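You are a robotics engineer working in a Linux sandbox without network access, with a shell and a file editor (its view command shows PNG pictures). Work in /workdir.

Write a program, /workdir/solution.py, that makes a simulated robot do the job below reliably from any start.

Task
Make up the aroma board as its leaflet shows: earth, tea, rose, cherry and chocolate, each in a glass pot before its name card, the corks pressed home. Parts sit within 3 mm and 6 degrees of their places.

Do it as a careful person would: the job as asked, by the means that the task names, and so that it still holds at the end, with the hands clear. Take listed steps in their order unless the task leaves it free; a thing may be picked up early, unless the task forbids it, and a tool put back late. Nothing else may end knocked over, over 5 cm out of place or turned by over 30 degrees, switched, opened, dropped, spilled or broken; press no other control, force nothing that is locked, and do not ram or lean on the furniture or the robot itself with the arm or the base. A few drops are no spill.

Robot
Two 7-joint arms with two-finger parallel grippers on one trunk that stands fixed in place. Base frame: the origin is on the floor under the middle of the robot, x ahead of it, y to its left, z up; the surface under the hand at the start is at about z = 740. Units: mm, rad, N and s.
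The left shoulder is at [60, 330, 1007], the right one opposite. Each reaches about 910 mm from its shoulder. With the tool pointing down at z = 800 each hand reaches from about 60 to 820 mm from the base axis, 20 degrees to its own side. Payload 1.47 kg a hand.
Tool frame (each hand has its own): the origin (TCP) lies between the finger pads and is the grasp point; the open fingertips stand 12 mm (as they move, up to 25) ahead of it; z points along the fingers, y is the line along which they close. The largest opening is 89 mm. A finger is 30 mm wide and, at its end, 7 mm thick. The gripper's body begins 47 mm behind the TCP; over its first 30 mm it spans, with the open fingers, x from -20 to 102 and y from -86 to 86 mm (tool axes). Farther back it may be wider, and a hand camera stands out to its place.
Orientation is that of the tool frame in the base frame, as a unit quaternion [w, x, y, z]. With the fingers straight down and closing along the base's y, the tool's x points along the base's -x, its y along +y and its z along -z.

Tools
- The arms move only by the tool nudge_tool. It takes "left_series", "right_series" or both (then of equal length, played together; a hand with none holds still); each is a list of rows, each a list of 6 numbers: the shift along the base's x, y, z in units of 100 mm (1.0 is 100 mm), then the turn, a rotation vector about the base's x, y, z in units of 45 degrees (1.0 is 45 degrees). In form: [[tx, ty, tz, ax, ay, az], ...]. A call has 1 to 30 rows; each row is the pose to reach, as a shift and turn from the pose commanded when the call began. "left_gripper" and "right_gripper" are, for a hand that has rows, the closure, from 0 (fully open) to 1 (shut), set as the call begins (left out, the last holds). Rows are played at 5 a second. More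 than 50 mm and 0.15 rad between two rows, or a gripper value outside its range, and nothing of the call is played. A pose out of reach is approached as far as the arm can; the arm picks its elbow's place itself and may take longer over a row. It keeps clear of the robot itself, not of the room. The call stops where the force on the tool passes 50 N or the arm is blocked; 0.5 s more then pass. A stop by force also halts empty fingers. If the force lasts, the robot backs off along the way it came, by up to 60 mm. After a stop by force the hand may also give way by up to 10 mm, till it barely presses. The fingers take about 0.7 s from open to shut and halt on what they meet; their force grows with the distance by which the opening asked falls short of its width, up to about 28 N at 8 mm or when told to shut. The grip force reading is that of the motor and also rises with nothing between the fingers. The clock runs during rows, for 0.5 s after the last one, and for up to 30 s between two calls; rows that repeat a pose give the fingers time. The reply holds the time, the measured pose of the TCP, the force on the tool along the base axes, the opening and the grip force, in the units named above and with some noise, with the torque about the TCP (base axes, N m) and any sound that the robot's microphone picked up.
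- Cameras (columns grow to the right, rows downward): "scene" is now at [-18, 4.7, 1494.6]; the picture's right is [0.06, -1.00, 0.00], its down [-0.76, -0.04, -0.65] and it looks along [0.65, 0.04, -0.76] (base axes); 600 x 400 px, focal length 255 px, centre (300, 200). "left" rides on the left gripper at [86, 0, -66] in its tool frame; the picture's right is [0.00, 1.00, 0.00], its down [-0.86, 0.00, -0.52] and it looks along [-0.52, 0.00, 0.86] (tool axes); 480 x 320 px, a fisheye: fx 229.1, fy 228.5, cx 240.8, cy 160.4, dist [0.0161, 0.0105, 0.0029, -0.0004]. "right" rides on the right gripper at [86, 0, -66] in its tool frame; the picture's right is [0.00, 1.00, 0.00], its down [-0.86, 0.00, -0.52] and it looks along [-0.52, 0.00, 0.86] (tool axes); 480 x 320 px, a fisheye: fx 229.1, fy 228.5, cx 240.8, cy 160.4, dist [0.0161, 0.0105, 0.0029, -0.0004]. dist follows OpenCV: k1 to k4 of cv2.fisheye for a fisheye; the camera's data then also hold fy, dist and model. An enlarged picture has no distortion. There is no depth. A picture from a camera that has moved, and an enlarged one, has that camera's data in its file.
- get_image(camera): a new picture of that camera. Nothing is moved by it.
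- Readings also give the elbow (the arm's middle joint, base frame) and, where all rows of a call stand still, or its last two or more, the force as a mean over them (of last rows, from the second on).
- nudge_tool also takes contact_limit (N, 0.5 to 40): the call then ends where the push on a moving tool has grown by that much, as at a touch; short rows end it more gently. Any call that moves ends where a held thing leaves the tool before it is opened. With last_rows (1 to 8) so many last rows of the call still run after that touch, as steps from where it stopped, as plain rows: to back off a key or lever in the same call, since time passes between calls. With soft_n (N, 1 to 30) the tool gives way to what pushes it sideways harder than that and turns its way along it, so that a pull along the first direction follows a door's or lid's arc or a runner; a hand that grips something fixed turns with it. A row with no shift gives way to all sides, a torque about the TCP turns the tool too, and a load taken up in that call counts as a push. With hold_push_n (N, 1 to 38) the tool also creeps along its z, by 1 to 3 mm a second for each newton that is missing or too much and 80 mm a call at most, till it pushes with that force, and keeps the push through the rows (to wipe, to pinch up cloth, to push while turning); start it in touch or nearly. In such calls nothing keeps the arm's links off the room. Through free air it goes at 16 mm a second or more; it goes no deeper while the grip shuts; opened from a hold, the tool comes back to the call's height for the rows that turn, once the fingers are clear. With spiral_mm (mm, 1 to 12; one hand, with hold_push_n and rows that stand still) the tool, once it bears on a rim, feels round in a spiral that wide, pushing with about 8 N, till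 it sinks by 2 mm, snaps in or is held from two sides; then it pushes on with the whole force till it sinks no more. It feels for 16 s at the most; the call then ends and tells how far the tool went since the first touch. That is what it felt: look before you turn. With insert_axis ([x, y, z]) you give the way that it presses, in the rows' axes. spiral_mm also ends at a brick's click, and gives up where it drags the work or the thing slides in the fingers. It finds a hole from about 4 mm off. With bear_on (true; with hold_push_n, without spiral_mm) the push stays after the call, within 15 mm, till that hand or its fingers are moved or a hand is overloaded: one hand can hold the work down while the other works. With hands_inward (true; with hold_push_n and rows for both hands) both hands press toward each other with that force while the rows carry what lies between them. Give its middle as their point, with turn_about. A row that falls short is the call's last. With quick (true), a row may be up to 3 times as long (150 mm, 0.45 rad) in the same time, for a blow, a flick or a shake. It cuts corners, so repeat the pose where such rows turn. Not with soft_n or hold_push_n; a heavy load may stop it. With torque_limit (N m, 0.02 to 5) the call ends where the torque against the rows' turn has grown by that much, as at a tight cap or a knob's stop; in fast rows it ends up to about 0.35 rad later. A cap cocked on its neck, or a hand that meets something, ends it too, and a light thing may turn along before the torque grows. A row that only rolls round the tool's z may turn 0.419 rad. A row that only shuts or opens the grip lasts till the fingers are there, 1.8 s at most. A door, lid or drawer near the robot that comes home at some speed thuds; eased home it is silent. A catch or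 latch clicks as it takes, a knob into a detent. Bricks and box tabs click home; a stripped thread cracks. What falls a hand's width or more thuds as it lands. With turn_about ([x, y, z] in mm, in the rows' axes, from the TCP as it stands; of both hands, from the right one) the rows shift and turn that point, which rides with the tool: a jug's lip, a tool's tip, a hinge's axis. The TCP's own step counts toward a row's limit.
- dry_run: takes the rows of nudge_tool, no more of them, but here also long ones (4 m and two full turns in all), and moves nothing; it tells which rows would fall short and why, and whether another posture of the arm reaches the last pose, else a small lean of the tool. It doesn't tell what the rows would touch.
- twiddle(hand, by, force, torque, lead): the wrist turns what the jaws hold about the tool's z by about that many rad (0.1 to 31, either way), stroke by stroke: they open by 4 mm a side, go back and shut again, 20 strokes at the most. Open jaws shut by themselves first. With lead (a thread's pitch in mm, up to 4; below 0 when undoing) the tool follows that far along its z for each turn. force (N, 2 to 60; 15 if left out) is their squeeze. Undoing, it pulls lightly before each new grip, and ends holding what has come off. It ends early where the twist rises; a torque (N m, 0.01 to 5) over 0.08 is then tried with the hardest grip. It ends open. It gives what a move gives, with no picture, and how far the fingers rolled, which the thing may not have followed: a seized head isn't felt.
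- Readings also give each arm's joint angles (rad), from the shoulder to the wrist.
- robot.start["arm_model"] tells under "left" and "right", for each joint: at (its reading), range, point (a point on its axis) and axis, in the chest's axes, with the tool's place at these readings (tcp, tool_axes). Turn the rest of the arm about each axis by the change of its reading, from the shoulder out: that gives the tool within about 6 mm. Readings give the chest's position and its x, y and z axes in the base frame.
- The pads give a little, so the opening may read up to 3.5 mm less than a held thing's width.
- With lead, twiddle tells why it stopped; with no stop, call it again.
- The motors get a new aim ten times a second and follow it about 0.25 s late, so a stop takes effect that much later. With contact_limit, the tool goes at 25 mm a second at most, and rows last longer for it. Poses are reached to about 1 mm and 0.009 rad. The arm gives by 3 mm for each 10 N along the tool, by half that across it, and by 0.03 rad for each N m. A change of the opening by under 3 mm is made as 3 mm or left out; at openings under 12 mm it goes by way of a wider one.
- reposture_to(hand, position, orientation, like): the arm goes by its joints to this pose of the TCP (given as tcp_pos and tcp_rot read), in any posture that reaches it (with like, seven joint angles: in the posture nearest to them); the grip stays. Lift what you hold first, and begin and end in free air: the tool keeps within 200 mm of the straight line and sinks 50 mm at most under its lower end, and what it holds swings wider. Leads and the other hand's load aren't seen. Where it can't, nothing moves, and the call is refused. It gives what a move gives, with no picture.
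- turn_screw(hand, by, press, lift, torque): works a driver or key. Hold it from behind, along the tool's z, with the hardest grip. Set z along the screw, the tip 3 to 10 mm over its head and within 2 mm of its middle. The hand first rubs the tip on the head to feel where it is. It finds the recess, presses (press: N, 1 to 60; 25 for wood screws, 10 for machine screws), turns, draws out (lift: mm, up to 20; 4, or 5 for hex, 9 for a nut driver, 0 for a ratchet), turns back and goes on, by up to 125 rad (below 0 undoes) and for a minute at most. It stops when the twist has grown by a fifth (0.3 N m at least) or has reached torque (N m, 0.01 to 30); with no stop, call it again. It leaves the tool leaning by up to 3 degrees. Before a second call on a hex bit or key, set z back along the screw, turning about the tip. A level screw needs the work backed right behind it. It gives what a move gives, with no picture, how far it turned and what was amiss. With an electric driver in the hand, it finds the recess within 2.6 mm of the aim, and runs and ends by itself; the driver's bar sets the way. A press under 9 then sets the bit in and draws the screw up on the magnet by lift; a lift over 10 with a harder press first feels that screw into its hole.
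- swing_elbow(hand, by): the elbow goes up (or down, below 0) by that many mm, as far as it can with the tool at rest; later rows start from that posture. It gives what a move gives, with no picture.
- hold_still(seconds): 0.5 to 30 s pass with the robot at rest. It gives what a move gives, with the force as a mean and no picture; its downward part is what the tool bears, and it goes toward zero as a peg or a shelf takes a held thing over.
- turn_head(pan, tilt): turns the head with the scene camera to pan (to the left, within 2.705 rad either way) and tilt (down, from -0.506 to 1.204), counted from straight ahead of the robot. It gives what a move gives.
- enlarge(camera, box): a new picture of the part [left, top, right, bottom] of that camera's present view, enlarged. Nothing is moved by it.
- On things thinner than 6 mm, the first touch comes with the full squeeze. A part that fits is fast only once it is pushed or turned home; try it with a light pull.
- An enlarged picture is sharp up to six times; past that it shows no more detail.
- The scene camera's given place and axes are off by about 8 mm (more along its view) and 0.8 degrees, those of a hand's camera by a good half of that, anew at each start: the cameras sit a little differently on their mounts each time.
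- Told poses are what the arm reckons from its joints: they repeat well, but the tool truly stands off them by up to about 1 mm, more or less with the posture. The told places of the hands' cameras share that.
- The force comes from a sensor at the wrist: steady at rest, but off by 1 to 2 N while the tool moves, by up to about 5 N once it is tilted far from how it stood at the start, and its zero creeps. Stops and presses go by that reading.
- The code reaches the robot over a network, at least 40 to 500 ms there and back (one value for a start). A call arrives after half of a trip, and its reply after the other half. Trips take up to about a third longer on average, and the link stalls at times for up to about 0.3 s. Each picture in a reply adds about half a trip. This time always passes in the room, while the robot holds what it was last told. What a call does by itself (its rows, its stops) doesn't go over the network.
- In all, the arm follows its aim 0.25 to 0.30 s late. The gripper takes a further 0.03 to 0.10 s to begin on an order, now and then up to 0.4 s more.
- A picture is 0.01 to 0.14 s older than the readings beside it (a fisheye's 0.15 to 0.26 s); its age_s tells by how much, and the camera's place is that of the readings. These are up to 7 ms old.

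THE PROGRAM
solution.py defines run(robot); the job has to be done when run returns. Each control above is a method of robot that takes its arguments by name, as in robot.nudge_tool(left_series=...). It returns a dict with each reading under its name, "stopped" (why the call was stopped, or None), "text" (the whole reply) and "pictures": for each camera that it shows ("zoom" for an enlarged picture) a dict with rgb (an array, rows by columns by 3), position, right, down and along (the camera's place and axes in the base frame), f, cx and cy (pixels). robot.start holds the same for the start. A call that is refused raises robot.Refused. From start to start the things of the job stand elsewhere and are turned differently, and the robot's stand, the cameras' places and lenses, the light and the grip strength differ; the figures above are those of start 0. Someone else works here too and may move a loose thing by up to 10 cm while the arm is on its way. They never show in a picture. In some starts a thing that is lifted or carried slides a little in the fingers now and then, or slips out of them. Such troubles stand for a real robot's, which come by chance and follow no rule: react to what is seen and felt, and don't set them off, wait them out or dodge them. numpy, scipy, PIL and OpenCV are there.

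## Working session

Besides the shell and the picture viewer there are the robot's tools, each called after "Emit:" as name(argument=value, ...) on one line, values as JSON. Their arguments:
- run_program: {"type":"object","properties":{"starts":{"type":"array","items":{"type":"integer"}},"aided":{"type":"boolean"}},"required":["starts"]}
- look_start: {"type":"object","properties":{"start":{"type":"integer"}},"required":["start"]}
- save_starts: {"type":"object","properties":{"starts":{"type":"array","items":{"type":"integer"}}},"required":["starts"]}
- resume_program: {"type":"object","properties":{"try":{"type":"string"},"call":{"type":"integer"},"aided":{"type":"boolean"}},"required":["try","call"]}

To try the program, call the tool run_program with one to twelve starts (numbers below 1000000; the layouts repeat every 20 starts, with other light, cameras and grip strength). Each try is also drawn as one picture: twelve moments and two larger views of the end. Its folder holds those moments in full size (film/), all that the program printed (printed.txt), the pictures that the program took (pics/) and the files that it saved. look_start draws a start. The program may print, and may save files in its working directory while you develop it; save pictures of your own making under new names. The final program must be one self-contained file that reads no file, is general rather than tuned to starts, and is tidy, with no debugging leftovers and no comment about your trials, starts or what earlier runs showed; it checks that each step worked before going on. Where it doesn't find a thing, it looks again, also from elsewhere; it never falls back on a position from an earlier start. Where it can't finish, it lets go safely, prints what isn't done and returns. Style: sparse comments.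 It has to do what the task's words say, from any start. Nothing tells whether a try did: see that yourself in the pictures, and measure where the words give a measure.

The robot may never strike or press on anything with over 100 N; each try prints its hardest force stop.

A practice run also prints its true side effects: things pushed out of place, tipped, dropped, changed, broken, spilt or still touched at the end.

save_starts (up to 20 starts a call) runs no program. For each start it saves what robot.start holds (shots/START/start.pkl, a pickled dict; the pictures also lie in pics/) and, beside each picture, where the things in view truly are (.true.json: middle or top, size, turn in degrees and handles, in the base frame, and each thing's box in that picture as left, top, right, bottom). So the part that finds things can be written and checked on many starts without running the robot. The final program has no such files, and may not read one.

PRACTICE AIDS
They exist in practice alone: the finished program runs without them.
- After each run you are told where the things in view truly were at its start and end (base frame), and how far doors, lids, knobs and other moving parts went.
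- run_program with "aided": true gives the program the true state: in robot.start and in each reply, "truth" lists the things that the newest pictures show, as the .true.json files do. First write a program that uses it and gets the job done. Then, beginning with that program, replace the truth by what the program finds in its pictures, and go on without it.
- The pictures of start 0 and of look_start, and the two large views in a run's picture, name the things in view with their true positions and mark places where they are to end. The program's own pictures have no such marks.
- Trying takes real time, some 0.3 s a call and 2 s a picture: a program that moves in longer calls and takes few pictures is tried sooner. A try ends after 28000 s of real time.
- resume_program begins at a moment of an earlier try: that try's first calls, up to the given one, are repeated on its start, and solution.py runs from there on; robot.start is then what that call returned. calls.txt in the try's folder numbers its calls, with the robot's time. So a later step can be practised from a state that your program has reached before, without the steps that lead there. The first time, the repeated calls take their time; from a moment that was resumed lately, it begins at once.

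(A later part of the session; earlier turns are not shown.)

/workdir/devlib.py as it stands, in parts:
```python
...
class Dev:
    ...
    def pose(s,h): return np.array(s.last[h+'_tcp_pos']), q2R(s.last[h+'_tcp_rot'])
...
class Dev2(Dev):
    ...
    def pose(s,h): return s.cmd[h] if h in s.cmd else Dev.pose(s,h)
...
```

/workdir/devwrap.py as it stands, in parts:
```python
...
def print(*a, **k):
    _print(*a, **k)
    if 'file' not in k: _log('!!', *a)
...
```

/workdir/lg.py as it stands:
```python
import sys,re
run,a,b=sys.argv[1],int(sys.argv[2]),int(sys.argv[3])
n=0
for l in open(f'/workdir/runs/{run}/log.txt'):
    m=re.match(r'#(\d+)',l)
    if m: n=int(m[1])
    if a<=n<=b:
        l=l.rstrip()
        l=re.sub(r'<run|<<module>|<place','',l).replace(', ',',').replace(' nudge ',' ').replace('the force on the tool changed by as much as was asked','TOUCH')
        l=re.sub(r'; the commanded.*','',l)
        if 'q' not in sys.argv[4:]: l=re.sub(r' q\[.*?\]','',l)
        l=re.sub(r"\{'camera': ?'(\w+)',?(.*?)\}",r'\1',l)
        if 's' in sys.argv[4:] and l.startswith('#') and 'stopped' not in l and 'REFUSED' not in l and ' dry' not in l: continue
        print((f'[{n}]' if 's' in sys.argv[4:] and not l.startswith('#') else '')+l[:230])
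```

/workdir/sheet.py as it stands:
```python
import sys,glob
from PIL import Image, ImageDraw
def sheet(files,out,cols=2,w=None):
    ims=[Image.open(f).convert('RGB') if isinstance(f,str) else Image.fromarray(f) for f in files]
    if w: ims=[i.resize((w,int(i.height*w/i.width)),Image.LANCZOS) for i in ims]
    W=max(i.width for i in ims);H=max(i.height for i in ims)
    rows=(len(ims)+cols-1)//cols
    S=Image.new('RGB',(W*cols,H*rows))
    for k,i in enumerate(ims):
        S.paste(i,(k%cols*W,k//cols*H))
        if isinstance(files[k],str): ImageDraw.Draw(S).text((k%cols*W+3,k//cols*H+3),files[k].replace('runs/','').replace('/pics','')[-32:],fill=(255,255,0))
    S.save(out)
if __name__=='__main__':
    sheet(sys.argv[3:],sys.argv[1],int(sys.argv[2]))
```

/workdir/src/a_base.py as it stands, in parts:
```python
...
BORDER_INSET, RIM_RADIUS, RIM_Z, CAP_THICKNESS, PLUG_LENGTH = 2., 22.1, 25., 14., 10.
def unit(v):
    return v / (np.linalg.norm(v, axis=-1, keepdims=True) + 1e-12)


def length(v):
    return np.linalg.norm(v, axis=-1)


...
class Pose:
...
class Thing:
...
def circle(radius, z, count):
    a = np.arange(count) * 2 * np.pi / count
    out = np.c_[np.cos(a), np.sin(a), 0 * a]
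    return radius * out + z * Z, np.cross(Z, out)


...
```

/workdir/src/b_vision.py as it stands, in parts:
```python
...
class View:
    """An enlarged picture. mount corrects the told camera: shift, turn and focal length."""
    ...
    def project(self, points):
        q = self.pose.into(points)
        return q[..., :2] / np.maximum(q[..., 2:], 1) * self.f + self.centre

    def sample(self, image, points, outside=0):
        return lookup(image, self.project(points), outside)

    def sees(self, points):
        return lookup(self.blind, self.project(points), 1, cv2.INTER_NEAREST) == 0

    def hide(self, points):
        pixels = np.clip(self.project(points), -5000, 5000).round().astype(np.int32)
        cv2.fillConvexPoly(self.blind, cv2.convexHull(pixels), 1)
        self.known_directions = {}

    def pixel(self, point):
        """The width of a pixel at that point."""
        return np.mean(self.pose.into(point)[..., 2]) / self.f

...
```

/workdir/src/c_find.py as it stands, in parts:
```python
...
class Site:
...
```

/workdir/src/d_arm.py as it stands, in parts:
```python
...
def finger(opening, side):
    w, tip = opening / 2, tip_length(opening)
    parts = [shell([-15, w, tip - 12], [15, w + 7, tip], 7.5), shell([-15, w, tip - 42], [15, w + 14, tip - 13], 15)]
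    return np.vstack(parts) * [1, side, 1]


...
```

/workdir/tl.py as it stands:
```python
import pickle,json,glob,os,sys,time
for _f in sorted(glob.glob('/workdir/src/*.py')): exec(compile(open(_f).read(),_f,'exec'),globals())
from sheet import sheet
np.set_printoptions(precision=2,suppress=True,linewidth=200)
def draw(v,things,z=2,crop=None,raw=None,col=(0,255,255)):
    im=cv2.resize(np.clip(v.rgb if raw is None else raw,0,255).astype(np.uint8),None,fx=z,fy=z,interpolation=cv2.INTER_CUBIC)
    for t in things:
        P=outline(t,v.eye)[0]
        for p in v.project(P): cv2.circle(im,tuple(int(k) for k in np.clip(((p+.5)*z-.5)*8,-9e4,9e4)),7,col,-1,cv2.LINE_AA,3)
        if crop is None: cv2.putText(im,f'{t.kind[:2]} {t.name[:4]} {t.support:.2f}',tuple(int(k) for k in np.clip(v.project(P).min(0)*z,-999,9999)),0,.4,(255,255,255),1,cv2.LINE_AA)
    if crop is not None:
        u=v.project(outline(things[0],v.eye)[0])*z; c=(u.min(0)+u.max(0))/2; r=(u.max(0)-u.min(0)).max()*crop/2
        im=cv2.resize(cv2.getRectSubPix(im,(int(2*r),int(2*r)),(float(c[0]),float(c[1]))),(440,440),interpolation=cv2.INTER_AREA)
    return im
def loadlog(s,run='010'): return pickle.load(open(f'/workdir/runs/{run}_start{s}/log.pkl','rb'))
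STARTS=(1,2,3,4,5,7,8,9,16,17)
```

```bash
cd /workdir && cat > tr.py <<'EOF'
import pickle,sys,numpy as np
P=pickle.load(open(f'/workdir/runs/{sys.argv[1]}/pics.pkl','rb'))
last={}
for p in P:
    seen={}
    for t in p['truth'] or []:
        if not isinstance(t,dict): continue
        k=t['name']; 
        c=np.array(t['centre'],float)
        L=last.setdefault(k,[])
        if not any(np.linalg.norm(c-o)<2.5 and abs(t['tilt']-ti)<5 for o,ti in L):
            if len(sys.argv)<3 or sys.argv[2] in k:
                if p['n']>6: print(p['n'],p['who'][:30],k,c.tolist(),'tilt',t['tilt'],'yaw',t['yaw'])
            L.append((c,t['tilt']))
EOF
python tr.py 011_start1 pot | tail -8; echo; python tr.py 011_start3 pot | tail -8; echo; python tr.py 011_start2 | tail -50
```

```text
276 look<inspect<place<run small glass pot [609.0, -72.0, 788.0] tilt 0 yaw 176.0
289 look<deliver<place<run<run small glass pot [569.0, -121.0, 816.0] tilt 0 yaw 25.0
291 look<hover<insert<deliver<plac small glass pot [611.0, -145.0, 810.0] tilt 0 yaw 25.0
335 look<inspect<place<run small glass pot [609.0, -144.0, 788.0] tilt 0 yaw 25.0
658 look<deliver<place<run<run small glass pot [613.0, 0.0, 788.0] tilt 0 yaw 158.0
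658 look<deliver<place<run<run small glass pot [609.0, -139.0, 795.0] tilt 59 yaw 24.0
658 look<deliver<place<run<run small glass pot [613.0, 72.0, 788.0] tilt 0 yaw -111.0
658 look<deliver<place<run<run small glass pot [613.0, -71.0, 788.0] tilt 0 yaw 177.0

280 look<hover<insert<deliver<plac small glass pot [612.0, -2.0, 814.0] tilt 2 yaw -50.0
289 look<inspect<place<run small glass pot [603.0, 3.0, 795.0] tilt 34 yaw -52.0
302 look<deliver<place<run<run small glass pot [565.0, -61.0, 818.0] tilt 0 yaw -146.0
304 look<hover<insert<deliver<plac small glass pot [611.0, -72.0, 811.0] tilt 0 yaw -146.0
309 look<inspect<place<run small glass pot [610.0, -72.0, 788.0] tilt 0 yaw -146.0
326 look<deliver<place<run<run small glass pot [564.0, -145.0, 817.0] tilt 2 yaw -115.0
328 look<hover<insert<deliver<plac small glass pot [612.0, -143.0, 811.0] tilt 2 yaw -115.0
337 look<inspect<place<run small glass pot [611.0, -143.0, 788.0] tilt 0 yaw -115.0

88 look<hover<insert<deliver<plac tea name card [665.0, 73.0, 825.0] tilt 1 yaw -90.0
98 look<inspect<place<run tea name card [664.0, 72.0, 802.0] tilt 2 yaw -90.0
114 look<deliver<place<run<run rose name card [631.0, 1.0, 830.0] tilt 1 yaw -90.0
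116 look<hover<insert<deliver<plac rose name card [665.0, 0.0, 823.0] tilt 1 yaw -90.0
123 look<inspect<place<run rose name card [666.0, 1.0, 802.0] tilt 2 yaw -90.0
138 look<deliver<place<run<run cherry name card [632.0, -72.0, 828.0] tilt 1 yaw -89.0
140 look<hover<insert<deliver<plac cherry name card [664.0, -71.0, 821.0] tilt 1 yaw -89.0
150 look<inspect<place<run cherry name card [665.0, -72.0, 802.0] tilt 0 yaw -90.0
165 look<deliver<place<run<run chocolate name card [631.0, -143.0, 830.0] tilt 1 yaw -90.0
167 look<hover<insert<deliver<plac chocolate name card [663.0, -144.0, 823.0] tilt 1 yaw -90.0
175 look<inspect<place<run chocolate name card [665.0, -143.0, 802.0] tilt 0 yaw -90.0
193 look<deliver<place<run<run small glass pot [563.0, 155.0, 818.0] tilt 0 yaw -80.0
195 look<hover<insert<deliver<plac small glass pot [610.0, 144.0, 810.0] tilt 1 yaw -80.0
200 look<inspect<place<run small glass pot [610.0, 144.0, 788.0] tilt 0 yaw -80.0
213 look<deliver<place<run<run small glass pot [566.0, 83.0, 818.0] tilt 0 yaw -132.0
215 look<hover<insert<deliver<plac small glass pot [614.0, 71.0, 816.0] tilt 6 yaw -132.0
224 look<inspect<place<run small glass pot [603.0, 74.0, 796.0] tilt 27 yaw -131.0
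247 look<deliver<place<run<run small glass pot [559.0, 84.0, 828.0] tilt 33 yaw 49.0
247 look<deliver<place<run<run small glass pot [603.0, 74.0, 795.0] tilt 33 yaw -129.0
259 look<set_aside<put_down<place< small glass pot [422.0, 120.0, 800.0] tilt 0 yaw 41.0
259 look<set_aside<put_down<place< small glass pot [611.0, 72.0, 788.0] tilt 0 yaw -129.0
266 look<spot<fetch small glass pot [425.0, 121.0, 766.0] tilt 0 yaw 41.0
278 look<hover<insert<deliver<plac small glass pot [611.0, 68.0, 816.0] tilt 10 yaw -138.0
278 look<hover<insert<deliver<plac earth name card [714.0, 142.0, 802.0] tilt 1 yaw -98.0
278 look<hover<insert<deliver<plac tea name card [704.0, 70.0, 802.0] tilt 0 yaw -98.0
278 look<hover<insert<deliver<plac small glass pot [653.0, 77.0, 792.0] tilt 12 yaw -135.0
278 look<hover<insert<deliver<plac rose name card [695.0, -1.0, 802.0] tilt 3 yaw -98.0
278 look<hover<insert<deliver<plac cherry name card [685.0, -73.0, 802.0] tilt 3 yaw -98.0
278 look<hover<insert<deliver<plac small glass pot [658.0, 149.0, 788.0] tilt 0 yaw -88.0
278 look<hover<insert<deliver<plac chocolate name card [673.0, -143.0, 802.0] tilt 0 yaw -98.0
280 look<hover<insert<deliver<plac small glass pot [613.0, 70.0, 816.0] tilt 1 yaw -139.0
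280 look<hover<insert<deliver<plac earth name card [721.0, 141.0, 802.0] tilt 2 yaw -99.0
280 look<hover<insert<deliver<plac tea name card [710.0, 69.0, 802.0] tilt 2 yaw -99.0
280 look<hover<insert<deliver<plac small glass pot [658.0, 78.0, 792.0] tilt 12 yaw -136.0
280 look<hover<insert<deliver<plac rose name card [699.0, -1.0, 802.0] tilt 3 yaw -99.0
280 look<hover<insert<deliver<plac small glass pot [665.0, 149.0, 788.0] tilt 0 yaw -89.0
293 look<deliver<place<run<run small glass pot [567.0, 12.0, 822.0] tilt 2 yaw -139.0
293 look<deliver<place<run<run small glass pot [656.0, 79.0, 788.0] tilt 0 yaw -137.0
303 look<set_aside<put_down<place< small glass pot [438.0, -1.0, 788.0] tilt 12 yaw -124.0
303 look<set_aside<put_down<place< earth clod [475.0, -7.0, 762.0] tilt 42 yaw -122.0
313 look<set_aside<put_down<place< small glass pot [444.0, -1.0, 790.0] tilt 10 yaw -124.0
313 look<set_aside<put_down<place< earth clod [424.0, -15.0, 752.0] tilt 102 yaw -59.0
323 look<set_aside<put_down<place< earth clod [417.0, -16.0, 752.0] tilt 101 yaw -55.0
332 look<spot<fetch small glass pot [443.0, 0.0, 766.0] tilt 0 yaw -124.0
332 look<spot<fetch earth clod [413.0, -19.0, 752.0] tilt 101 yaw -54.0
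342 look<deliver<place<run<run small glass pot [567.0, -13.0, 817.0] tilt 0 yaw 11.0
347 look<deliver<place<run<run small glass pot [567.0, -85.0, 817.0] tilt 0 yaw 11.0
357 look<set_aside<put_down<place< small glass pot [420.0, 80.0, 782.0] tilt 0 yaw 11.0
364 look<spot<fetch small glass pot [421.0, 81.0, 766.0] tilt 0 yaw 10.0
411 look<deliver<place<run<run small glass pot [568.0, -157.0, 817.0] tilt 0 yaw -18.0
```

```bash
cd /workdir && python lg.py 011_start2 200 282 | cut -c1-165 | grep -v '^      '; echo; python lg.py 011_start3 266 290 | cut -c1-165
```

```text
#200 pic left look<inspect
  * inspect pot:earth@[611.3,142.5,786.7] rot[-2.1,0.1,-0.1] s0.81 q0.00 off[0.0,-0.6,0.1] TRUE d[1.3,-1.5,-1.3] tilt0 yaw-80.0
  * choose ==== pot 1 pot@[666.5,262.2,774.3] rot[0.0,0.0,0.0] s1.00 q0.94 left cost0.1 aside=False
#202 t260.1 l move<travel<spot [609.9,262.7,903.5] e[-0.0,0.5,0.5] F[0.1,0.3,-0.1] w88.8/0.1
#203 pic left look<spot<fetch
  * spot pot@[665.7,260.6,771.9] rot[0.0,0.0,0.0] s1.00 q1.09 TRUE d[0.7,-1.4,-4.1] tilt0 yaw-116.0
#205 t262.0 l move<travel<fetch [665.6,260.7,855.3] e[-0.1,0.1,0.2] F[0.2,0.1,0.0] w72.0/0.0
#206 pic left look<confirm<fetch
  * confirm pot@[663.7,261.2,772.5] rot[0.0,0.0,0.0] s1.00 q1.09 TRUE d[-1.3,-0.8,-3.5] tilt0 yaw-116.0
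#207 t263.4 l move<fetch [664.1,261.6,835.8] e[0.4,0.4,0.2] F[-0.2,0.2,-0.1] w60.0/0.0
#208 t266.1 l feel<fetch [664.0,261.7,797.4] e[0.3,0.5,-0.2] F[0.3,0.1,-0.2] w60.0/0.0
#209 t267.4 l set_opening<grip<fetch [663.9,261.9,797.6] e[0.2,0.7,-0.0] F[0.2,0.4,0.0] w46.0/18.5
#210 t268.6 l move<fetch [663.7,262.0,817.7] e[0.0,0.8,0.1] F[0.2,0.2,-1.0] w46.0/17.9
  * fetch cost0.1 width46.0 head0 load pot@[-6.7,0.0,24.2] rot[178.5,0.0,23.5] s1.00 q1.09
#212 t271.9 l move<travel<deliver [564.6,84.0,839.5] e[-0.4,0.4,-0.2] F[0.0,0.1,-0.8] w46.0/19.5
#213 pic left look<deliver
  * find_seat [611.2,71.4,786.8] board@[611.5,-0.6,776.8] rot[0.0,-0.0,0.2] s0.75 q0.00
  * check_load pot@[-9.6,0.3,26.5] rot[-177.1,-0.0,-32.4] s0.72 q1.09 TRUE d[-3.8,1.2,-6.6] tilt0 yaw-132.0
#214 t273.7 l move<hover<insert<deliver [611.3,72.3,836.8] e[0.4,0.4,-0.2] F[-0.1,-0.3,-0.7] w46.0/19.2
#215 pic left look<hover<insert<deliver
  * check_load pot@[-10.6,0.3,26.8] rot[176.7,-0.2,34.2] s0.73 q1.09 TRUE d[-3.1,1.1,-8.0] tilt6 yaw-132.0
#216 t274.9 l move<settle<insert<deliver [610.8,72.4,834.5] e[-0.3,0.6,-0.1] F[0.2,0.3,-0.8] w46.0/18.6
#217 t275.9 l move<settle<insert<deliver [610.8,72.3,834.5] e[-0.5,0.9,-0.1] F[0.4,0.1,-0.8] w46.0/18.8
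#218 t276.9 l move<settle<insert<deliver [611.9,71.5,834.1] e[0.4,0.4,-0.5] F[0.0,0.2,-0.7] w46.0/18.5
#219 t277.9 l move<settle<insert<deliver [611.1,71.5,835.1] e[0.1,0.3,0.5] F[0.1,0.3,-0.9] w46.0/19.0
#220 t279.4 l feel<insert<deliver [611.3,71.9,824.2] e[0.3,0.7,12.6] F[-0.1,0.3,-0.2] w46.0/18.7 stopped in row 5 (left hand): TOUCH
#221 t280.6 l feel<insert<deliver [611.0,72.0,824.1] e[-0.0,0.8,12.5] F[-0.1,0.2,-0.2] w46.0/18.8 stopped in row 3 (left hand): TOUCH
#222 t282.0 l set_opening<deliver [611.1,72.0,824.1] e[0.1,0.8,0.1] F[0.4,-0.1,-0.4] w54.0/0.1
#223 t283.4 l move<deliver [610.9,71.7,864.2] e[-0.1,0.5,0.2] F[0.2,-0.1,-0.2] w54.0/0.1
#224 pic left look<inspect
  * inspect None
!! tea pot: the pot is not seated
#225 t284.6 l recover [611.3,71.9,887.4] e[0.3,0.7,0.6] F[0.4,-0.1,-0.2] w54.0/0.0
#226 t285.3 r recover [519.8,-519.6,1059.8] e[-0.2,0.4,-0.2] F[0.1,0.2,-0.2] w58.0/0.0
  * choose ==== pot 1 pot@[490.7,335.7,775.0] rot[0.0,0.0,0.0] s0.94 q0.95 left cost0.9 aside=False
#228 t288.7 l move<travel<spot [457.0,336.0,910.9] e[-0.4,0.3,-0.7] F[0.3,-0.2,-0.6] w88.8/0.1
#229 pic left look<spot<fetch
  * spot pot@[491.7,334.6,773.4] rot[0.0,0.0,0.0] s0.96 q1.08 TRUE d[0.7,-1.4,-2.6] tilt0 yaw62.0
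#231 t290.5 l move<travel<fetch [491.7,334.9,856.3] e[0.0,0.3,-0.3] F[0.4,0.2,-0.2] w72.0/0.0
#232 pic left look<confirm<fetch
  * confirm pot@[490.4,334.8,772.7] rot[0.0,0.0,0.0] s0.96 q1.08 TRUE d[-0.6,-1.2,-3.3] tilt0 yaw62.0
#233 t291.9 l move<fetch [490.2,335.0,835.7] e[-0.1,0.2,-0.2] F[0.2,0.0,-0.2] w60.0/0.1
#234 t294.5 l feel<fetch [490.5,335.1,797.8] e[0.2,0.3,-0.1] F[0.1,0.2,-0.3] w60.0/0.0
#235 t296.4 l set_opening<grip<fetch [490.5,335.1,797.8] e[0.2,0.3,-0.1] F[0.1,0.3,-0.1] w45.6/16.8
#236 t297.6 l move<fetch [489.9,335.1,817.6] e[-0.4,0.3,-0.3] F[0.3,0.0,-1.1] w45.6/16.7
  * fetch cost0.9 width46.0 head0 load pot@[-2.3,0.0,25.0] rot[179.8,0.0,7.9] s0.96 q1.08
#238 t301.3 l move<travel<deliver [563.5,82.8,844.8] e[-1.4,-0.8,4.9] F[-7.5,0.9,9.4] w45.6/16.4
!! tea pot: the left hand fell short
#239 t302.5 l recover [565.3,84.2,881.7] e[1.8,1.4,-5.1] F[0.2,0.1,-1.2] w45.6/16.5
#240 t303.3 r recover [519.8,-519.6,1059.8] e[-0.2,0.4,-0.2] F[0.0,0.0,-0.3] w58.0/0.0
#242 t305.7 l move<travel<set_aside<put_down [441.2,41.7,799.9] e[1.1,1.7,-5.2] F[0.2,0.0,-0.8] w45.6/16.3
!! tea pot: the left hand fell short
#243 t307.5 l recover [441.2,41.5,886.9] e[0.0,-0.2,0.1] F[0.0,0.1,-1.0] w45.6/17.0
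#244 t308.3 r recover [519.8,-519.6,1059.8] e[-0.2,0.4,-0.2] F[-0.1,0.1,-0.3] w58.0/0.0
#246 t310.0 l move<travel<deliver [564.6,82.7,843.4] e[-0.3,-0.9,3.5] F[-7.0,0.3,6.9] w45.6/16.3
#247 pic left look<deliver
  * find_seat [611.3,71.2,786.9] board@[611.8,-0.8,776.9] rot[0.0,-0.0,0.4] s0.63 q0.00
  * check_load pot@[-12.3,0.3,20.8] rot[-177.4,0.5,29.9] s0.67 q1.08 TRUE d[-4.6,1.3,-6.4] tilt33 yaw49.0
#248 t312.0 l move<hover<insert<deliver [631.5,67.4,835.2] e[2.3,0.6,10.6] F[-0.1,0.5,14.4] w45.2/15.5
!! tea pot: the left hand fell short
#249 t313.4 l recover [629.4,67.0,876.6] e[-2.1,-0.4,-10.3] F[0.5,-0.2,-1.0] w45.2/16.4
#250 t314.2 r recover [520.1,-519.7,1059.8] e[0.1,0.3,-0.2] F[-0.1,0.2,-0.1] w58.0/0.0
#252 t316.7 l move<travel<set_aside<put_down [435.8,95.0,785.0] e[-2.1,-0.4,-10.7] F[0.8,-0.3,-0.9] w45.2/15.6
!! tea pot: the left hand fell short
#253 t318.7 l recover [435.8,94.2,887.3] e[0.0,-0.8,0.4] F[0.5,-0.2,-1.1] w45.2/15.9
#254 t319.5 r recover [520.1,-519.7,1059.8] e[0.1,0.3,-0.2] F[0.1,0.1,-0.3] w58.0/0.0
!! tea pot: the pot can't be put in as it is held
#255 t320.3 l recover [435.8,94.2,887.0] e[0.0,-0.8,0.1] F[0.6,-0.3,-0.8] w45.2/15.9
#256 t321.1 r recover [520.1,-519.7,1059.8] e[0.1,0.3,-0.2] F[-0.1,0.1,-0.2] w58.0/0.0
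#258 t322.7 l move<travel<set_aside<put_down [438.3,115.5,795.6] e[0.4,0.1,-0.1] F[0.3,-0.2,-0.8] w45.2/15.5
#259 pic left look<set_aside<put_down
  * check_load pot@[-25.9,1.0,13.0] rot[176.3,0.4,-35.9] s0.71 q1.08 TRUE d[-11.7,2.1,-8.1] tilt0 yaw41.0
#260 t324.0 l move<set_aside<put_down [438.4,115.1,774.9] e[0.4,-0.3,-0.4] F[0.7,-0.2,-0.8] w45.2/15.9
#261 t325.4 l feel<set_aside<put_down [438.4,115.1,767.7] e[0.4,-0.3,8.4] F[0.2,0.2,0.3] w45.2/16.1 stopped in row 4 (left hand): TOUCH
#262 t326.8 l set_opening<set_aside<put_down [438.4,115.1,767.7] e[0.4,-0.3,-0.1] F[0.8,-0.2,-0.3] w56.8/0.1
#263 t328.4 l move<set_aside<put_down [438.5,114.5,817.6] e[0.5,-0.9,-0.2] F[0.6,-0.1,-0.1] w56.8/0.1
  * choose ==== pot 1 pot@[516.3,200.8,781.6] rot[6.9,13.2,-54.9] s0.94 q1.03 left cost0.5 aside=False
#265 t333.2 l move<travel<spot [487.5,248.5,909.8] e[-0.5,-1.3,-0.5] F[0.4,-0.1,-0.1] w88.8/0.1
#266 pic left look<spot<fetch
  * spot pot@[518.2,189.5,772.5] rot[0.0,0.0,0.0] s1.00 q1.09 TRUE d[-0.8,-1.5,-3.5] tilt0 yaw-144.0
#268 t336.0 l move<travel<fetch [517.8,188.5,854.8] e[-0.4,-1.0,-0.9] F[0.5,-0.1,-0.2] w71.6/0.1
#269 pic left look<confirm<fetch
  * confirm pot@[516.8,191.7,771.6] rot[0.0,0.0,0.0] s1.00 q1.09 TRUE d[-2.2,0.7,-4.4] tilt0 yaw-144.0
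#270 t337.4 l move<fetch [516.4,190.3,833.8] e[-0.4,-1.4,-1.0] F[0.3,-0.4,-0.4] w59.6/0.1
#271 t340.0 l feel<fetch [516.3,190.6,795.8] e[-0.5,-1.1,-1.0] F[0.4,0.0,-0.4] w59.6/0.0
#272 t341.4 l set_opening<grip<fetch [516.5,190.1,795.8] e[-0.3,-1.6,-1.0] F[-0.2,0.4,0.0] w45.6/18.3
#273 t342.6 l move<fetch [517.0,190.4,816.2] e[0.2,-1.3,-0.6] F[0.3,0.0,-1.0] w45.6/18.4
  * fetch cost0.4 width46.0 head-15 load pot@[-6.4,0.0,23.3] rot[178.5,0.0,23.5] s1.00 q1.09
#275 t345.9 l move<travel<deliver [564.8,81.7,839.0] e[-0.2,-1.6,-0.1] F[-1.9,0.3,-0.1] w45.6/18.2
#276 pic left look<deliver
  * find_seat [611.9,71.4,786.9] board@[612.3,-0.6,776.9] rot[0.0,-0.0,0.4] s0.71 q0.00
  * check_load pot@[-7.7,0.2,25.1] rot[-177.0,-0.2,-32.3] s0.73 q1.09 TRUE d[-3.2,0.7,-6.2] tilt0 yaw-144.0
#277 t347.7 l move<hover<insert<deliver [609.6,69.3,835.1] e[-0.7,-2.8,0.0] F[-4.4,-0.5,0.7] w45.2/15.3
#278 pic left look<hover<insert<deliver
  * check_load pot@[-9.1,-0.1,24.4] rot[173.4,-0.0,48.2] s0.77 q1.09 TRUE d[-1.5,1.3,-6.9] tilt10 yaw-138.0
#279 t349.2 l move<hover<insert<deliver [607.9,71.7,834.7] e[0.7,-0.8,0.3] F[0.4,-0.2,-0.9] w45.2/14.8
#280 pic left look<hover<insert<deliver
  * check_load pot@[-9.2,0.0,23.8] rot[172.2,-0.1,52.3] s0.70 q1.09 TRUE d[-0.9,0.6,-6.5] tilt1 yaw-139.0
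#281 t350.4 l move<settle<insert<deliver [605.8,71.3,830.8] e[-0.7,-1.5,-0.0] F[-2.7,-0.2,0.2] w45.2/15.0
#282 t351.4 l move<settle<insert<deliver [605.8,71.5,830.5] e[-1.0,-2.2,-0.3] F[-3.3,-0.3,0.0] w45.2/15.1

#267 t331.2 l move<travel<spot [688.1,309.2,903.9] e[0.4,-0.7,0.2] F[0.2,0.0,0.3] w88.9/0.0
#268 pic left look<spot<fetch
  * spot pot@[743.5,307.4,773.0] rot[0.0,0.0,0.0] s1.00 q1.09 TRUE d[0.5,-2.6,-3.0] tilt0 yaw-35.0
#270 t333.1 l move<travel<fetch [743.5,307.3,855.8] e[0.1,-0.1,-0.3] F[0.2,0.0,0.0] w71.9/0.1
#271 pic left look<confirm<fetch
  * confirm pot@[742.0,310.6,773.6] rot[0.0,0.0,0.0] s1.00 q1.09 TRUE d[-1.0,0.6,-2.4] tilt0 yaw-35.0
#272 t334.6 l move<fetch [742.1,310.2,836.7] e[0.2,-0.4,-0.1] F[0.0,0.3,0.1] w60.1/0.0
#273 t337.2 l feel<fetch [742.2,310.8,798.6] e[0.3,0.2,-0.2] F[0.0,0.5,0.2] w60.1/0.1
#274 t339.1 l set_opening<grip<fetch [742.3,310.7,799.1] e[0.4,0.1,0.3] F[0.4,0.6,2.4] w45.1/16.6
#275 t340.3 l move<fetch [742.0,310.9,818.0] e[0.1,0.3,-0.8] F[0.3,0.1,-0.6] w45.1/16.9
  * fetch cost0.3 width46.0 head0 load pot@[-11.0,0.0,23.0] rot[175.7,0.0,39.0] s1.00 q1.09
#277 t344.6 l move<travel<deliver [564.6,11.9,840.5] e[-0.2,0.3,-0.6] F[0.1,0.0,-0.7] w45.1/16.8
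#278 pic left look<deliver
  * find_seat [610.5,-0.8,787.5] board@[610.5,-0.8,777.5] rot[0.0,-0.0,0.1] s0.81 q0.00
  * check_load pot@[-13.2,-0.2,24.8] rot[-174.9,-0.2,-42.3] s0.80 q1.09 TRUE d[-1.8,1.5,-4.6] tilt0 yaw-50.0
#279 t346.4 l move<hover<insert<deliver [611.3,-1.2,837.1] e[0.4,-0.1,-0.6] F[0.1,0.3,-0.6] w45.1/17.3
#280 pic left look<hover<insert<deliver
  * check_load pot@[-15.2,0.0,24.7] rot[-173.9,-0.2,-46.2] s0.74 q1.09 TRUE d[-2.9,1.4,-5.8] tilt2 yaw-50.0
#281 t347.8 l move<hover<insert<deliver [611.7,-1.0,838.5] e[0.2,-0.0,0.0] F[0.2,0.2,-0.6] w45.1/16.7
#282 pic left look<hover<insert<deliver
  * check_load pot@[-15.6,0.1,24.9] rot[-173.4,-0.4,-47.9] s0.74 q1.09 TRUE d[-3.5,1.2,-5.8] tilt5 yaw-50.0
#283 t348.9 l move<settle<insert<deliver [611.4,-1.1,835.7] e[0.3,-0.3,-0.2] F[0.3,0.3,-0.6] w45.1/16.4
#284 t349.9 l move<settle<insert<deliver [611.3,-0.9,835.4] e[0.3,-0.3,-0.5] F[0.3,0.2,-0.6] w45.1/16.5
#285 t351.4 l feel<insert<deliver [611.6,-0.2,826.1] e[0.6,0.4,13.2] F[-0.2,0.9,-0.3] w45.1/16.3 stopped in row 5 (left hand): TOUCH
#286 t352.7 l feel<insert<deliver [611.2,-0.0,825.9] e[0.2,0.6,13.0] F[-0.5,0.8,0.1] w45.1/16.9 stopped in row 3 (left hand): TOUCH
#287 t354.1 l set_opening<deliver [611.3,-1.0,825.6] e[0.3,-0.4,-0.3] F[0.4,0.3,0.0] w52.8/0.1
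#288 t355.5 l move<deliver [611.2,-1.0,865.2] e[0.2,-0.4,-0.7] F[0.2,0.2,-0.1] w52.8/0.1
#289 pic left look<inspect
  * inspect pot:rose@[611.7,-0.5,785.5] rot[-0.1,-0.3,0.1] s0.43 q0.00 off[1.2,0.3,-2.0] TRUE d[8.7,-3.5,-9.5] tilt34 yaw-52.0
  * choose ==== pot 3 pot@[510.1,358.5,775.3] rot[0.0,0.0,0.0] s0.98 q0.95 left cost1.1 aside=False
```

```bash
cd /workdir && ls runs/011_start2/pics | head -5; ls runs/011_start2/pics | wc -l; python - <<'EOF'
import pickle
P=pickle.load(open('/workdir/runs/011_start2/pics.pkl','rb'))
print(len(P)); print(P[0]['pic'].keys(), P[20]['pic']); print(P[20]['truth'][:2])
EOF
cat runs/011_start2/pics/$(ls runs/011_start2/pics | grep json | sed -n 20p) | head -c 600
```

```text
000_left.json
000_left.png
000_right.json
000_right.png
000_scene.json
202
98
dict_keys(['position', 'right', 'down', 'along', 'f', 'cx', 'cy', 'age_s']) {'position': array([691.1, 145.2, 966.2]), 'right': array([ 0.0043, -1.    ,  0.0054]), 'down': array([-0.9909, -0.005 , -0.1349]), 'along': array([ 0.1349, -0.0048, -0.9909]), 'f': 430.3, 'cx': 236.5, 'cy': 88.5, 'age_s': 0.246}
[{'name': 'small glass pot', 'centre': [519.0, 191.0, 776.0], 'size': [46.0, 46.0, 52.0], 'yaw': -144.0, 'tilt': 0, 'foot_top_z': [750.0, 802.0]}, {'name': 'earth clod', 'centre': [484.0, -7.0, 761.0], 'size': [26.0, 25.0, 23.0], 'yaw': -129.0, 'tilt': 0, 'foot_top_z': [750.0, 773.0]}]
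{"position": [-19.7, 8.5, 1492.6], "right": [0.1027, -0.9947, 0.0], "down": [-0.773, -0.0798, -0.6294], "along": [0.6261, 0.0647, -0.7771], "f": 882.2, "cx": 602.9, "cy": 198.1, "age_s": 0.034}
```

```bash
cd /workdir && ls runs/011_start2/pics | grep png | sed -n '1,12p;60,66p'; cat >> tl.py <<'EOF'

def loadrun(run):
    """pictures of a run, keyed by call number"""
    d=f'/workdir/runs/{run}'; P=pickle.load(open(d+'/pics.pkl','rb'))
    files=sorted(f for f in glob.glob(d+'/pics/*.png') if not os.path.basename(f).startswith('000_'))
    assert len(files)==len(P),(len(files),len(P))
    for p,f in zip(P,files): p['file']=f
    return {p['n']:p for p in P}
def viewof(p,mount=None):
    pic=dict(p['pic'],rgb=cv2.imread(p['file'])[...,::-1].copy())
    st=p['state']
    return View(pic,(st['head'] if p['cam']=='scene' else st['hands'][p['cam']]['mount']) if mount is None else mount)
def raw(p): return cv2.imread(p['file'])[...,::-1].copy()
def unpack(d): return d and Thing(d['kind'],Pose(d['p'],d['R']),d['name'],d['scale'],quality=d['quality'])
def toolof(p): h=p['state']['hands'][p['cam']]; return Pose(h['p'],h['R'])
def heldof(p):
    l=unpack(p['state']['hands'][p['cam']]['load'])
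    return l and replace(l,pose=toolof(p)@l.pose)
def siteof(p): return Site(unpack(p['state']['mat']),unpack(p['state']['board']))
def save(name,ims,cols):
    h=max(i.shape[0] for i in ims); w=max(i.shape[1] for i in ims)
    out=np.zeros((-(-len(ims)//cols)*h,cols*w,3),np.uint8)
    for k,i in enumerate(ims): out[k//cols*h:k//cols*h+i.shape[0],k%cols*w:k%cols*w+i.shape[1]]=i
    cv2.imwrite('/workdir/v/'+name,out[...,::-1]); print(out.shape)
def label(im,s):
    im=im.copy(); cv2.putText(im,s,(4,16),0,.5,(255,255,0),1,cv2.LINE_AA); return im
EOF
cat > u1.py <<'EOF'
from tl import *
R=loadrun('011_start2'); R3=loadrun('011_start3')
ims=[label(cv2.resize(raw(p),(460,460),interpolation=cv2.INTER_CUBIC),str(p['n'])+str(raw(p).shape)) for p in (R[206],R[213],R[215],R[224],R3[280],R3[289])]
save('u1.png',ims,3)
EOF
python u1.py
```

```text
000_left.png
000_right.png
000_scene.png
004_scene.png
005_zoom.png
009_zoom.png
012_zoom.png
016_zoom.png
019_zoom.png
022_zoom.png
028_zoom.png
034_zoom.png
258_zoom.png
263_zoom.png
266_zoom.png
282_zoom.png
295_zoom.png
303_zoom.png
306_zoom.png
(920, 1380, 3)
```

View /workdir/v/u1.png

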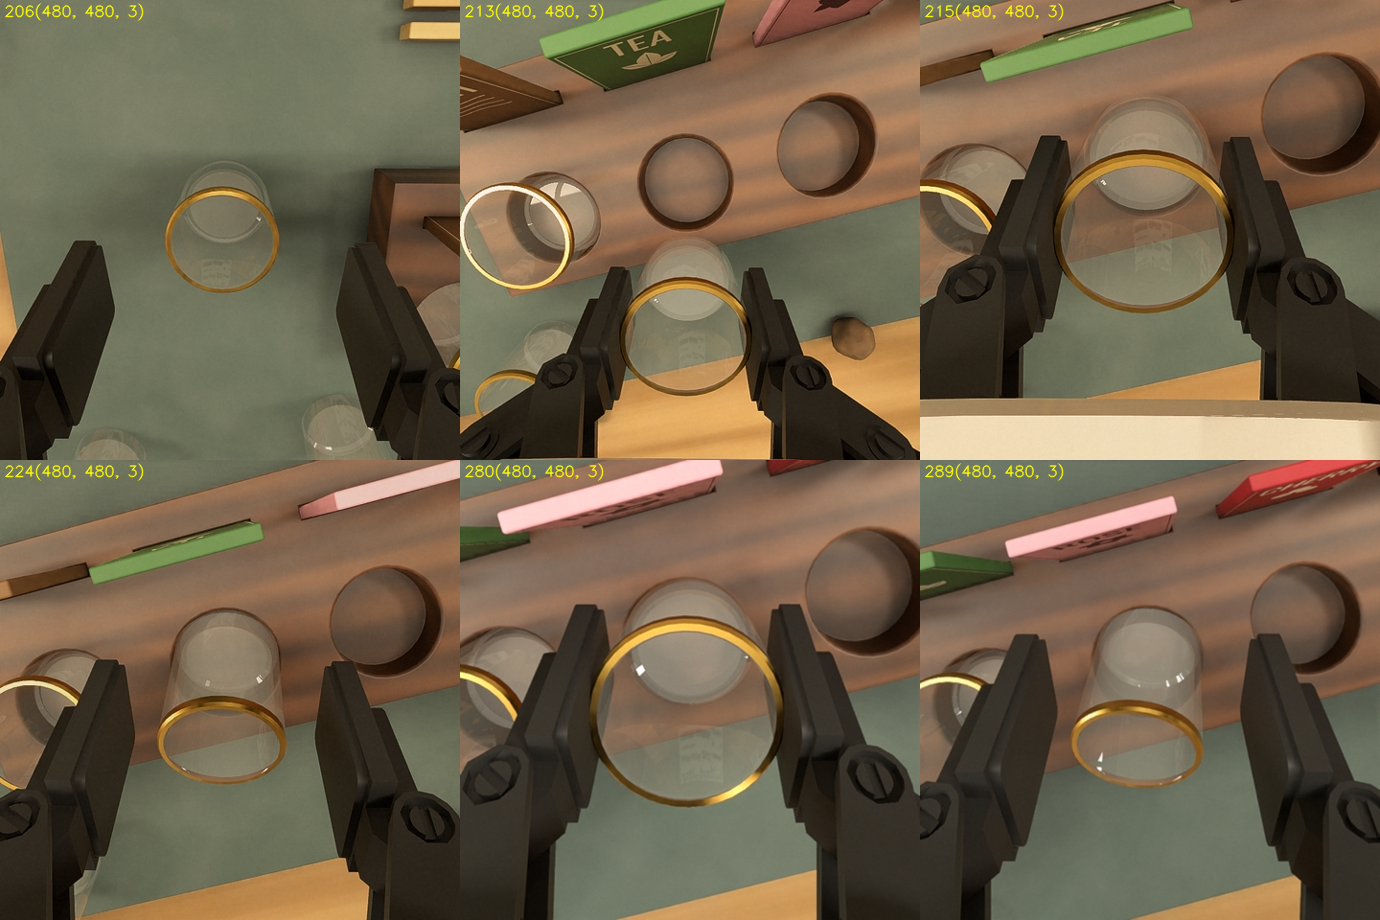

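```bash
cd /workdir && cat >> tl.py <<'EOF'
def truthof(p,key,near):
    c=[x for x in p['truth'] or [] if isinstance(x,dict) and key in x['name']]
    x=min(c,key=lambda x:length(np.array(x['centre'])-near),default=None)
    return x if x and length(np.array(x['centre'])-near)<25 else None
def ring(im,v,pose,r,z,k,col,off=(0,0)):
    for q in v.project(pose.out(circle(r,z,90)[0])): cv2.circle(im,tuple(int(a) for a in ((q+.5-off)*k-.5)*8),6,col,-1,cv2.LINE_AA,3)
EOF
cat > u2.py <<'EOF'
from tl import *
R=loadrun('011_start2'); R3=loadrun('011_start3')
ims=[]
for p,nx in ((R[213],R[215]),(R[195],None),(R3[278],R3[280]),(R[206],None)):
    v=viewof(p); h=heldof(p) or Thing('pot',Pose(np.array([665,262,776.]),np.eye(3))); t=truthof(p,'pot',h.p); print(t, h.p)
    T=Pose(np.array(t['centre']),np.eye(3))
    c=v.project(T.out(26*Z)); r=30/v.pixel(T.out(26*Z)); off=(c-r).round(); k=680/(2*r)
    M=np.array([[k,0,(.5-off[0])*k-.5],[0,k,(.5-off[1])*k-.5]])
    im=cv2.warpAffine(raw(p),M,(680,680),flags=cv2.INTER_CUBIC)
    ring(im,v,T,23,26,k,(0,255,255),off); ring(im,v,T,21,26,k,(0,255,0),off); ring(im,v,T,23,-26,k,(0,255,255),off)
    if nx: ring(im,v,toolof(p)@unpack(nx['state']['hands'][p['cam']]['load']).pose,RIM_RADIUS,RIM_Z,k,(255,0,0),off)
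    ims.append(im)
save('u2.png',ims,2)
EOF
python u2.py
```

```text
{'name': 'small glass pot', 'centre': [566.0, 83.0, 818.0], 'size': [46.0, 46.0, 52.0], 'yaw': -132.0, 'tilt': 0, 'foot_top_z': [792.0, 844.0]} [564.44  83.99 814.36]
{'name': 'small glass pot', 'centre': [610.0, 144.0, 810.0], 'size': [46.0, 46.0, 52.0], 'yaw': -80.0, 'tilt': 1, 'foot_top_z': [784.0, 837.0]} [611.61 143.2  808.43]
{'name': 'small glass pot', 'centre': [565.0, 11.0, 817.0], 'size': [46.0, 46.0, 52.0], 'yaw': -50.0, 'tilt': 0, 'foot_top_z': [791.0, 843.0]} [564.35  11.94 815.  ]
{'name': 'small glass pot', 'centre': [665.0, 262.0, 776.0], 'size': [46.0, 46.0, 52.0], 'yaw': -116.0, 'tilt': 0, 'foot_top_z': [750.0, 802.0]} [665. 262. 776.]
(1360, 1360, 3)
```

View /workdir/v/u2.png

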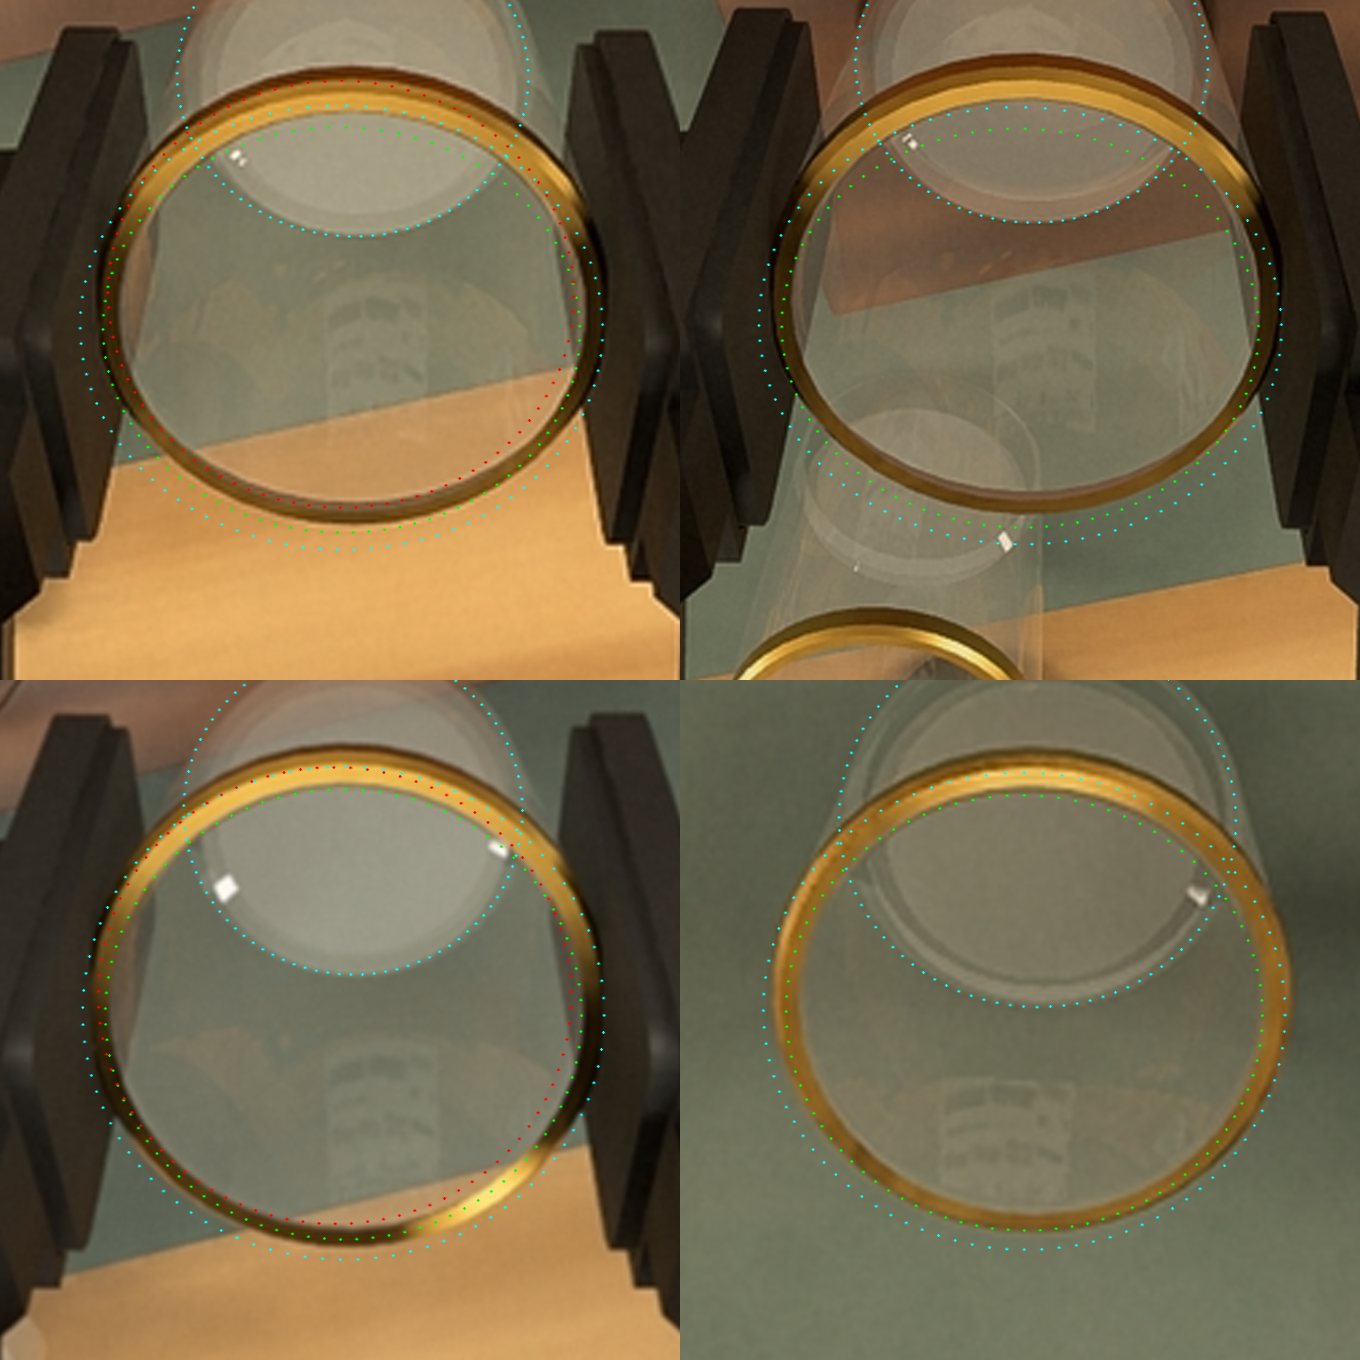

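```bash
cd /workdir && cat > u3.py <<'EOF'
# support function of the rim's cross-section, from upright pots with known places
from tl import *
S=[]
for s in (1,2,3):
    R=loadrun(f'011_start{s}')
    for n,p in R.items():
        if p['cam']=='scene' or not any(k in p['who'] for k in ('confirm','spot','inspect')): continue
        v=viewof(p); tool=toolof(p); op=p['state']['hands'][p['cam']]['opening']
        for side in (-1,1): v.hide(tool.out(finger(op,side)*[1.3,1,1]))
        for t in p['truth']:
            if 'pot' not in t['name'] or t['tilt']>0 or round(t['centre'][2]) not in (776,766): continue
            c=np.array(t['centre'])
            if length(c-v.eye)>260 or v.sees(c+circle(26,24,24)[0]).mean()<.99: continue
            S.append((v,c))
print(len(S))
offs=np.arange(-5,5.01,.1); acc=np.zeros((36,len(offs))); cnt=np.zeros(36)
rows=[]
for v,c in S:
    P,T=circle(22,23,120); P=P+c
    N=unit(np.cross(P-v.eye,T)); rad=np.cross(T,Z); N*=np.sign((N*rad).sum(1))[:,None]
    prof=v.sample(v.rgb,P[:,None]+N[:,None]*offs[None,:,None])
    g=np.zeros(prof.shape[:2]); g[:,2:-2]=length((prof[:,4:]-prof[:,:-4])/(prof.mean(1,keepdims=True)+25))
    thr=g>0.25*g.max(1,keepdims=True)
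    pk=thr&(g==maximum_filter(g,(1,7)))
    lo=np.array([offs[np.flatnonzero(r)[0]] for r in pk]); hi=np.array([offs[np.flatnonzero(r)[-1]] for r in pk])
    rows.append((N,rad,lo,hi,v.pixel(c)))
pickle.dump(rows,open('rim.pkl','wb'))
from scipy.optimize import least_squares
def model(q,N,rad,sh):
    nr,nz=(N*rad).sum(1),N[:,2]
    mid=q[0]*nr+q[1]*nz+N@sh
    return mid-(q[2]*nr+np.where(nz>0,q[3],q[4])*abs(nz)), mid+(q[2]*nr+np.where(nz>0,q[5],q[6])*abs(nz))
def res(x):
    out=[]
    for i,(N,rad,lo,hi,px) in enumerate(rows):
        a,b=model(x[:7],N,rad,x[7+3*i:10+3*i]); out+= [(a-lo)[::3],(b-hi)[::3], x[7+3*i:10+3*i]*[.3,.3,.5]]
    return np.concatenate(out+[[(x[3]+x[4]-x[5]-x[6])*.01,(x[3]-x[4])*.001]])
r=least_squares(res,np.r_[0,0,1,1,1,1,1,np.zeros(3*len(rows))],loss='soft_l1',f_scale=.1)
print(r.x[:7], r.x[7:].reshape(-1,3).mean(0), r.x[7:].reshape(-1,3).std(0))
A=[]
for i,(N,rad,lo,hi,px) in enumerate(rows):
    sh=N@r.x[7+3*i:10+3*i]; A.append(np.c_[np.degrees(np.arcsin(N[:,2])),lo-sh,hi-sh])
A=np.vstack(A)
for b in range(-50,50,10):
    m=(A[:,0]>=b)&(A[:,0]<b+10)
    if m.sum()>10: print(b+5,m.sum(),np.median(A[m,1:],0),np.percentile(A[m,1:],75,axis=0)-np.percentile(A[m,1:],25,axis=0))
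EOF
python u3.py
```

```text
47
[-0.37  2.9   1.03  0.35  0.33 -0.53  5.01] [ 0.33  0.17 -0.19] [0.73 1.18 1.35]
-45 20 [-2.96  1.41] [1.96 0.21]
-35 40 [-2.75  1.47] [0.3  0.23]
-25 65 [-2.46  1.36] [0.28 0.21]
-15 746 [-2.17  1.24] [0.27 0.24]
-5 708 [-1.75  0.94] [0.4  0.64]
5 2178 [-1.09  0.87] [0.25 0.28]
15 701 [-0.77  1.37] [0.36 0.47]
25 824 [-0.19  1.63] [0.31 0.24]
35 294 [0.21 1.75] [0.2  0.16]
45 62 [0.12 2.23] [0.2  0.19]
```

```bash
cd /workdir && cat > u4.py <<'EOF'
from tl import *
R=loadrun('011_start1'); R0=loadrun('011_start0')
ims=[label(cv2.resize(raw(p),(460,460),interpolation=cv2.INTER_CUBIC),str(p['n'])) for p in (R[578],R[585],R[587],R[592],R[632],R[361],R0[117],R0[99],R0[112])]
save('u4.png',ims,3)
EOF
python u4.py
```

```text
(1380, 1380, 3)
```

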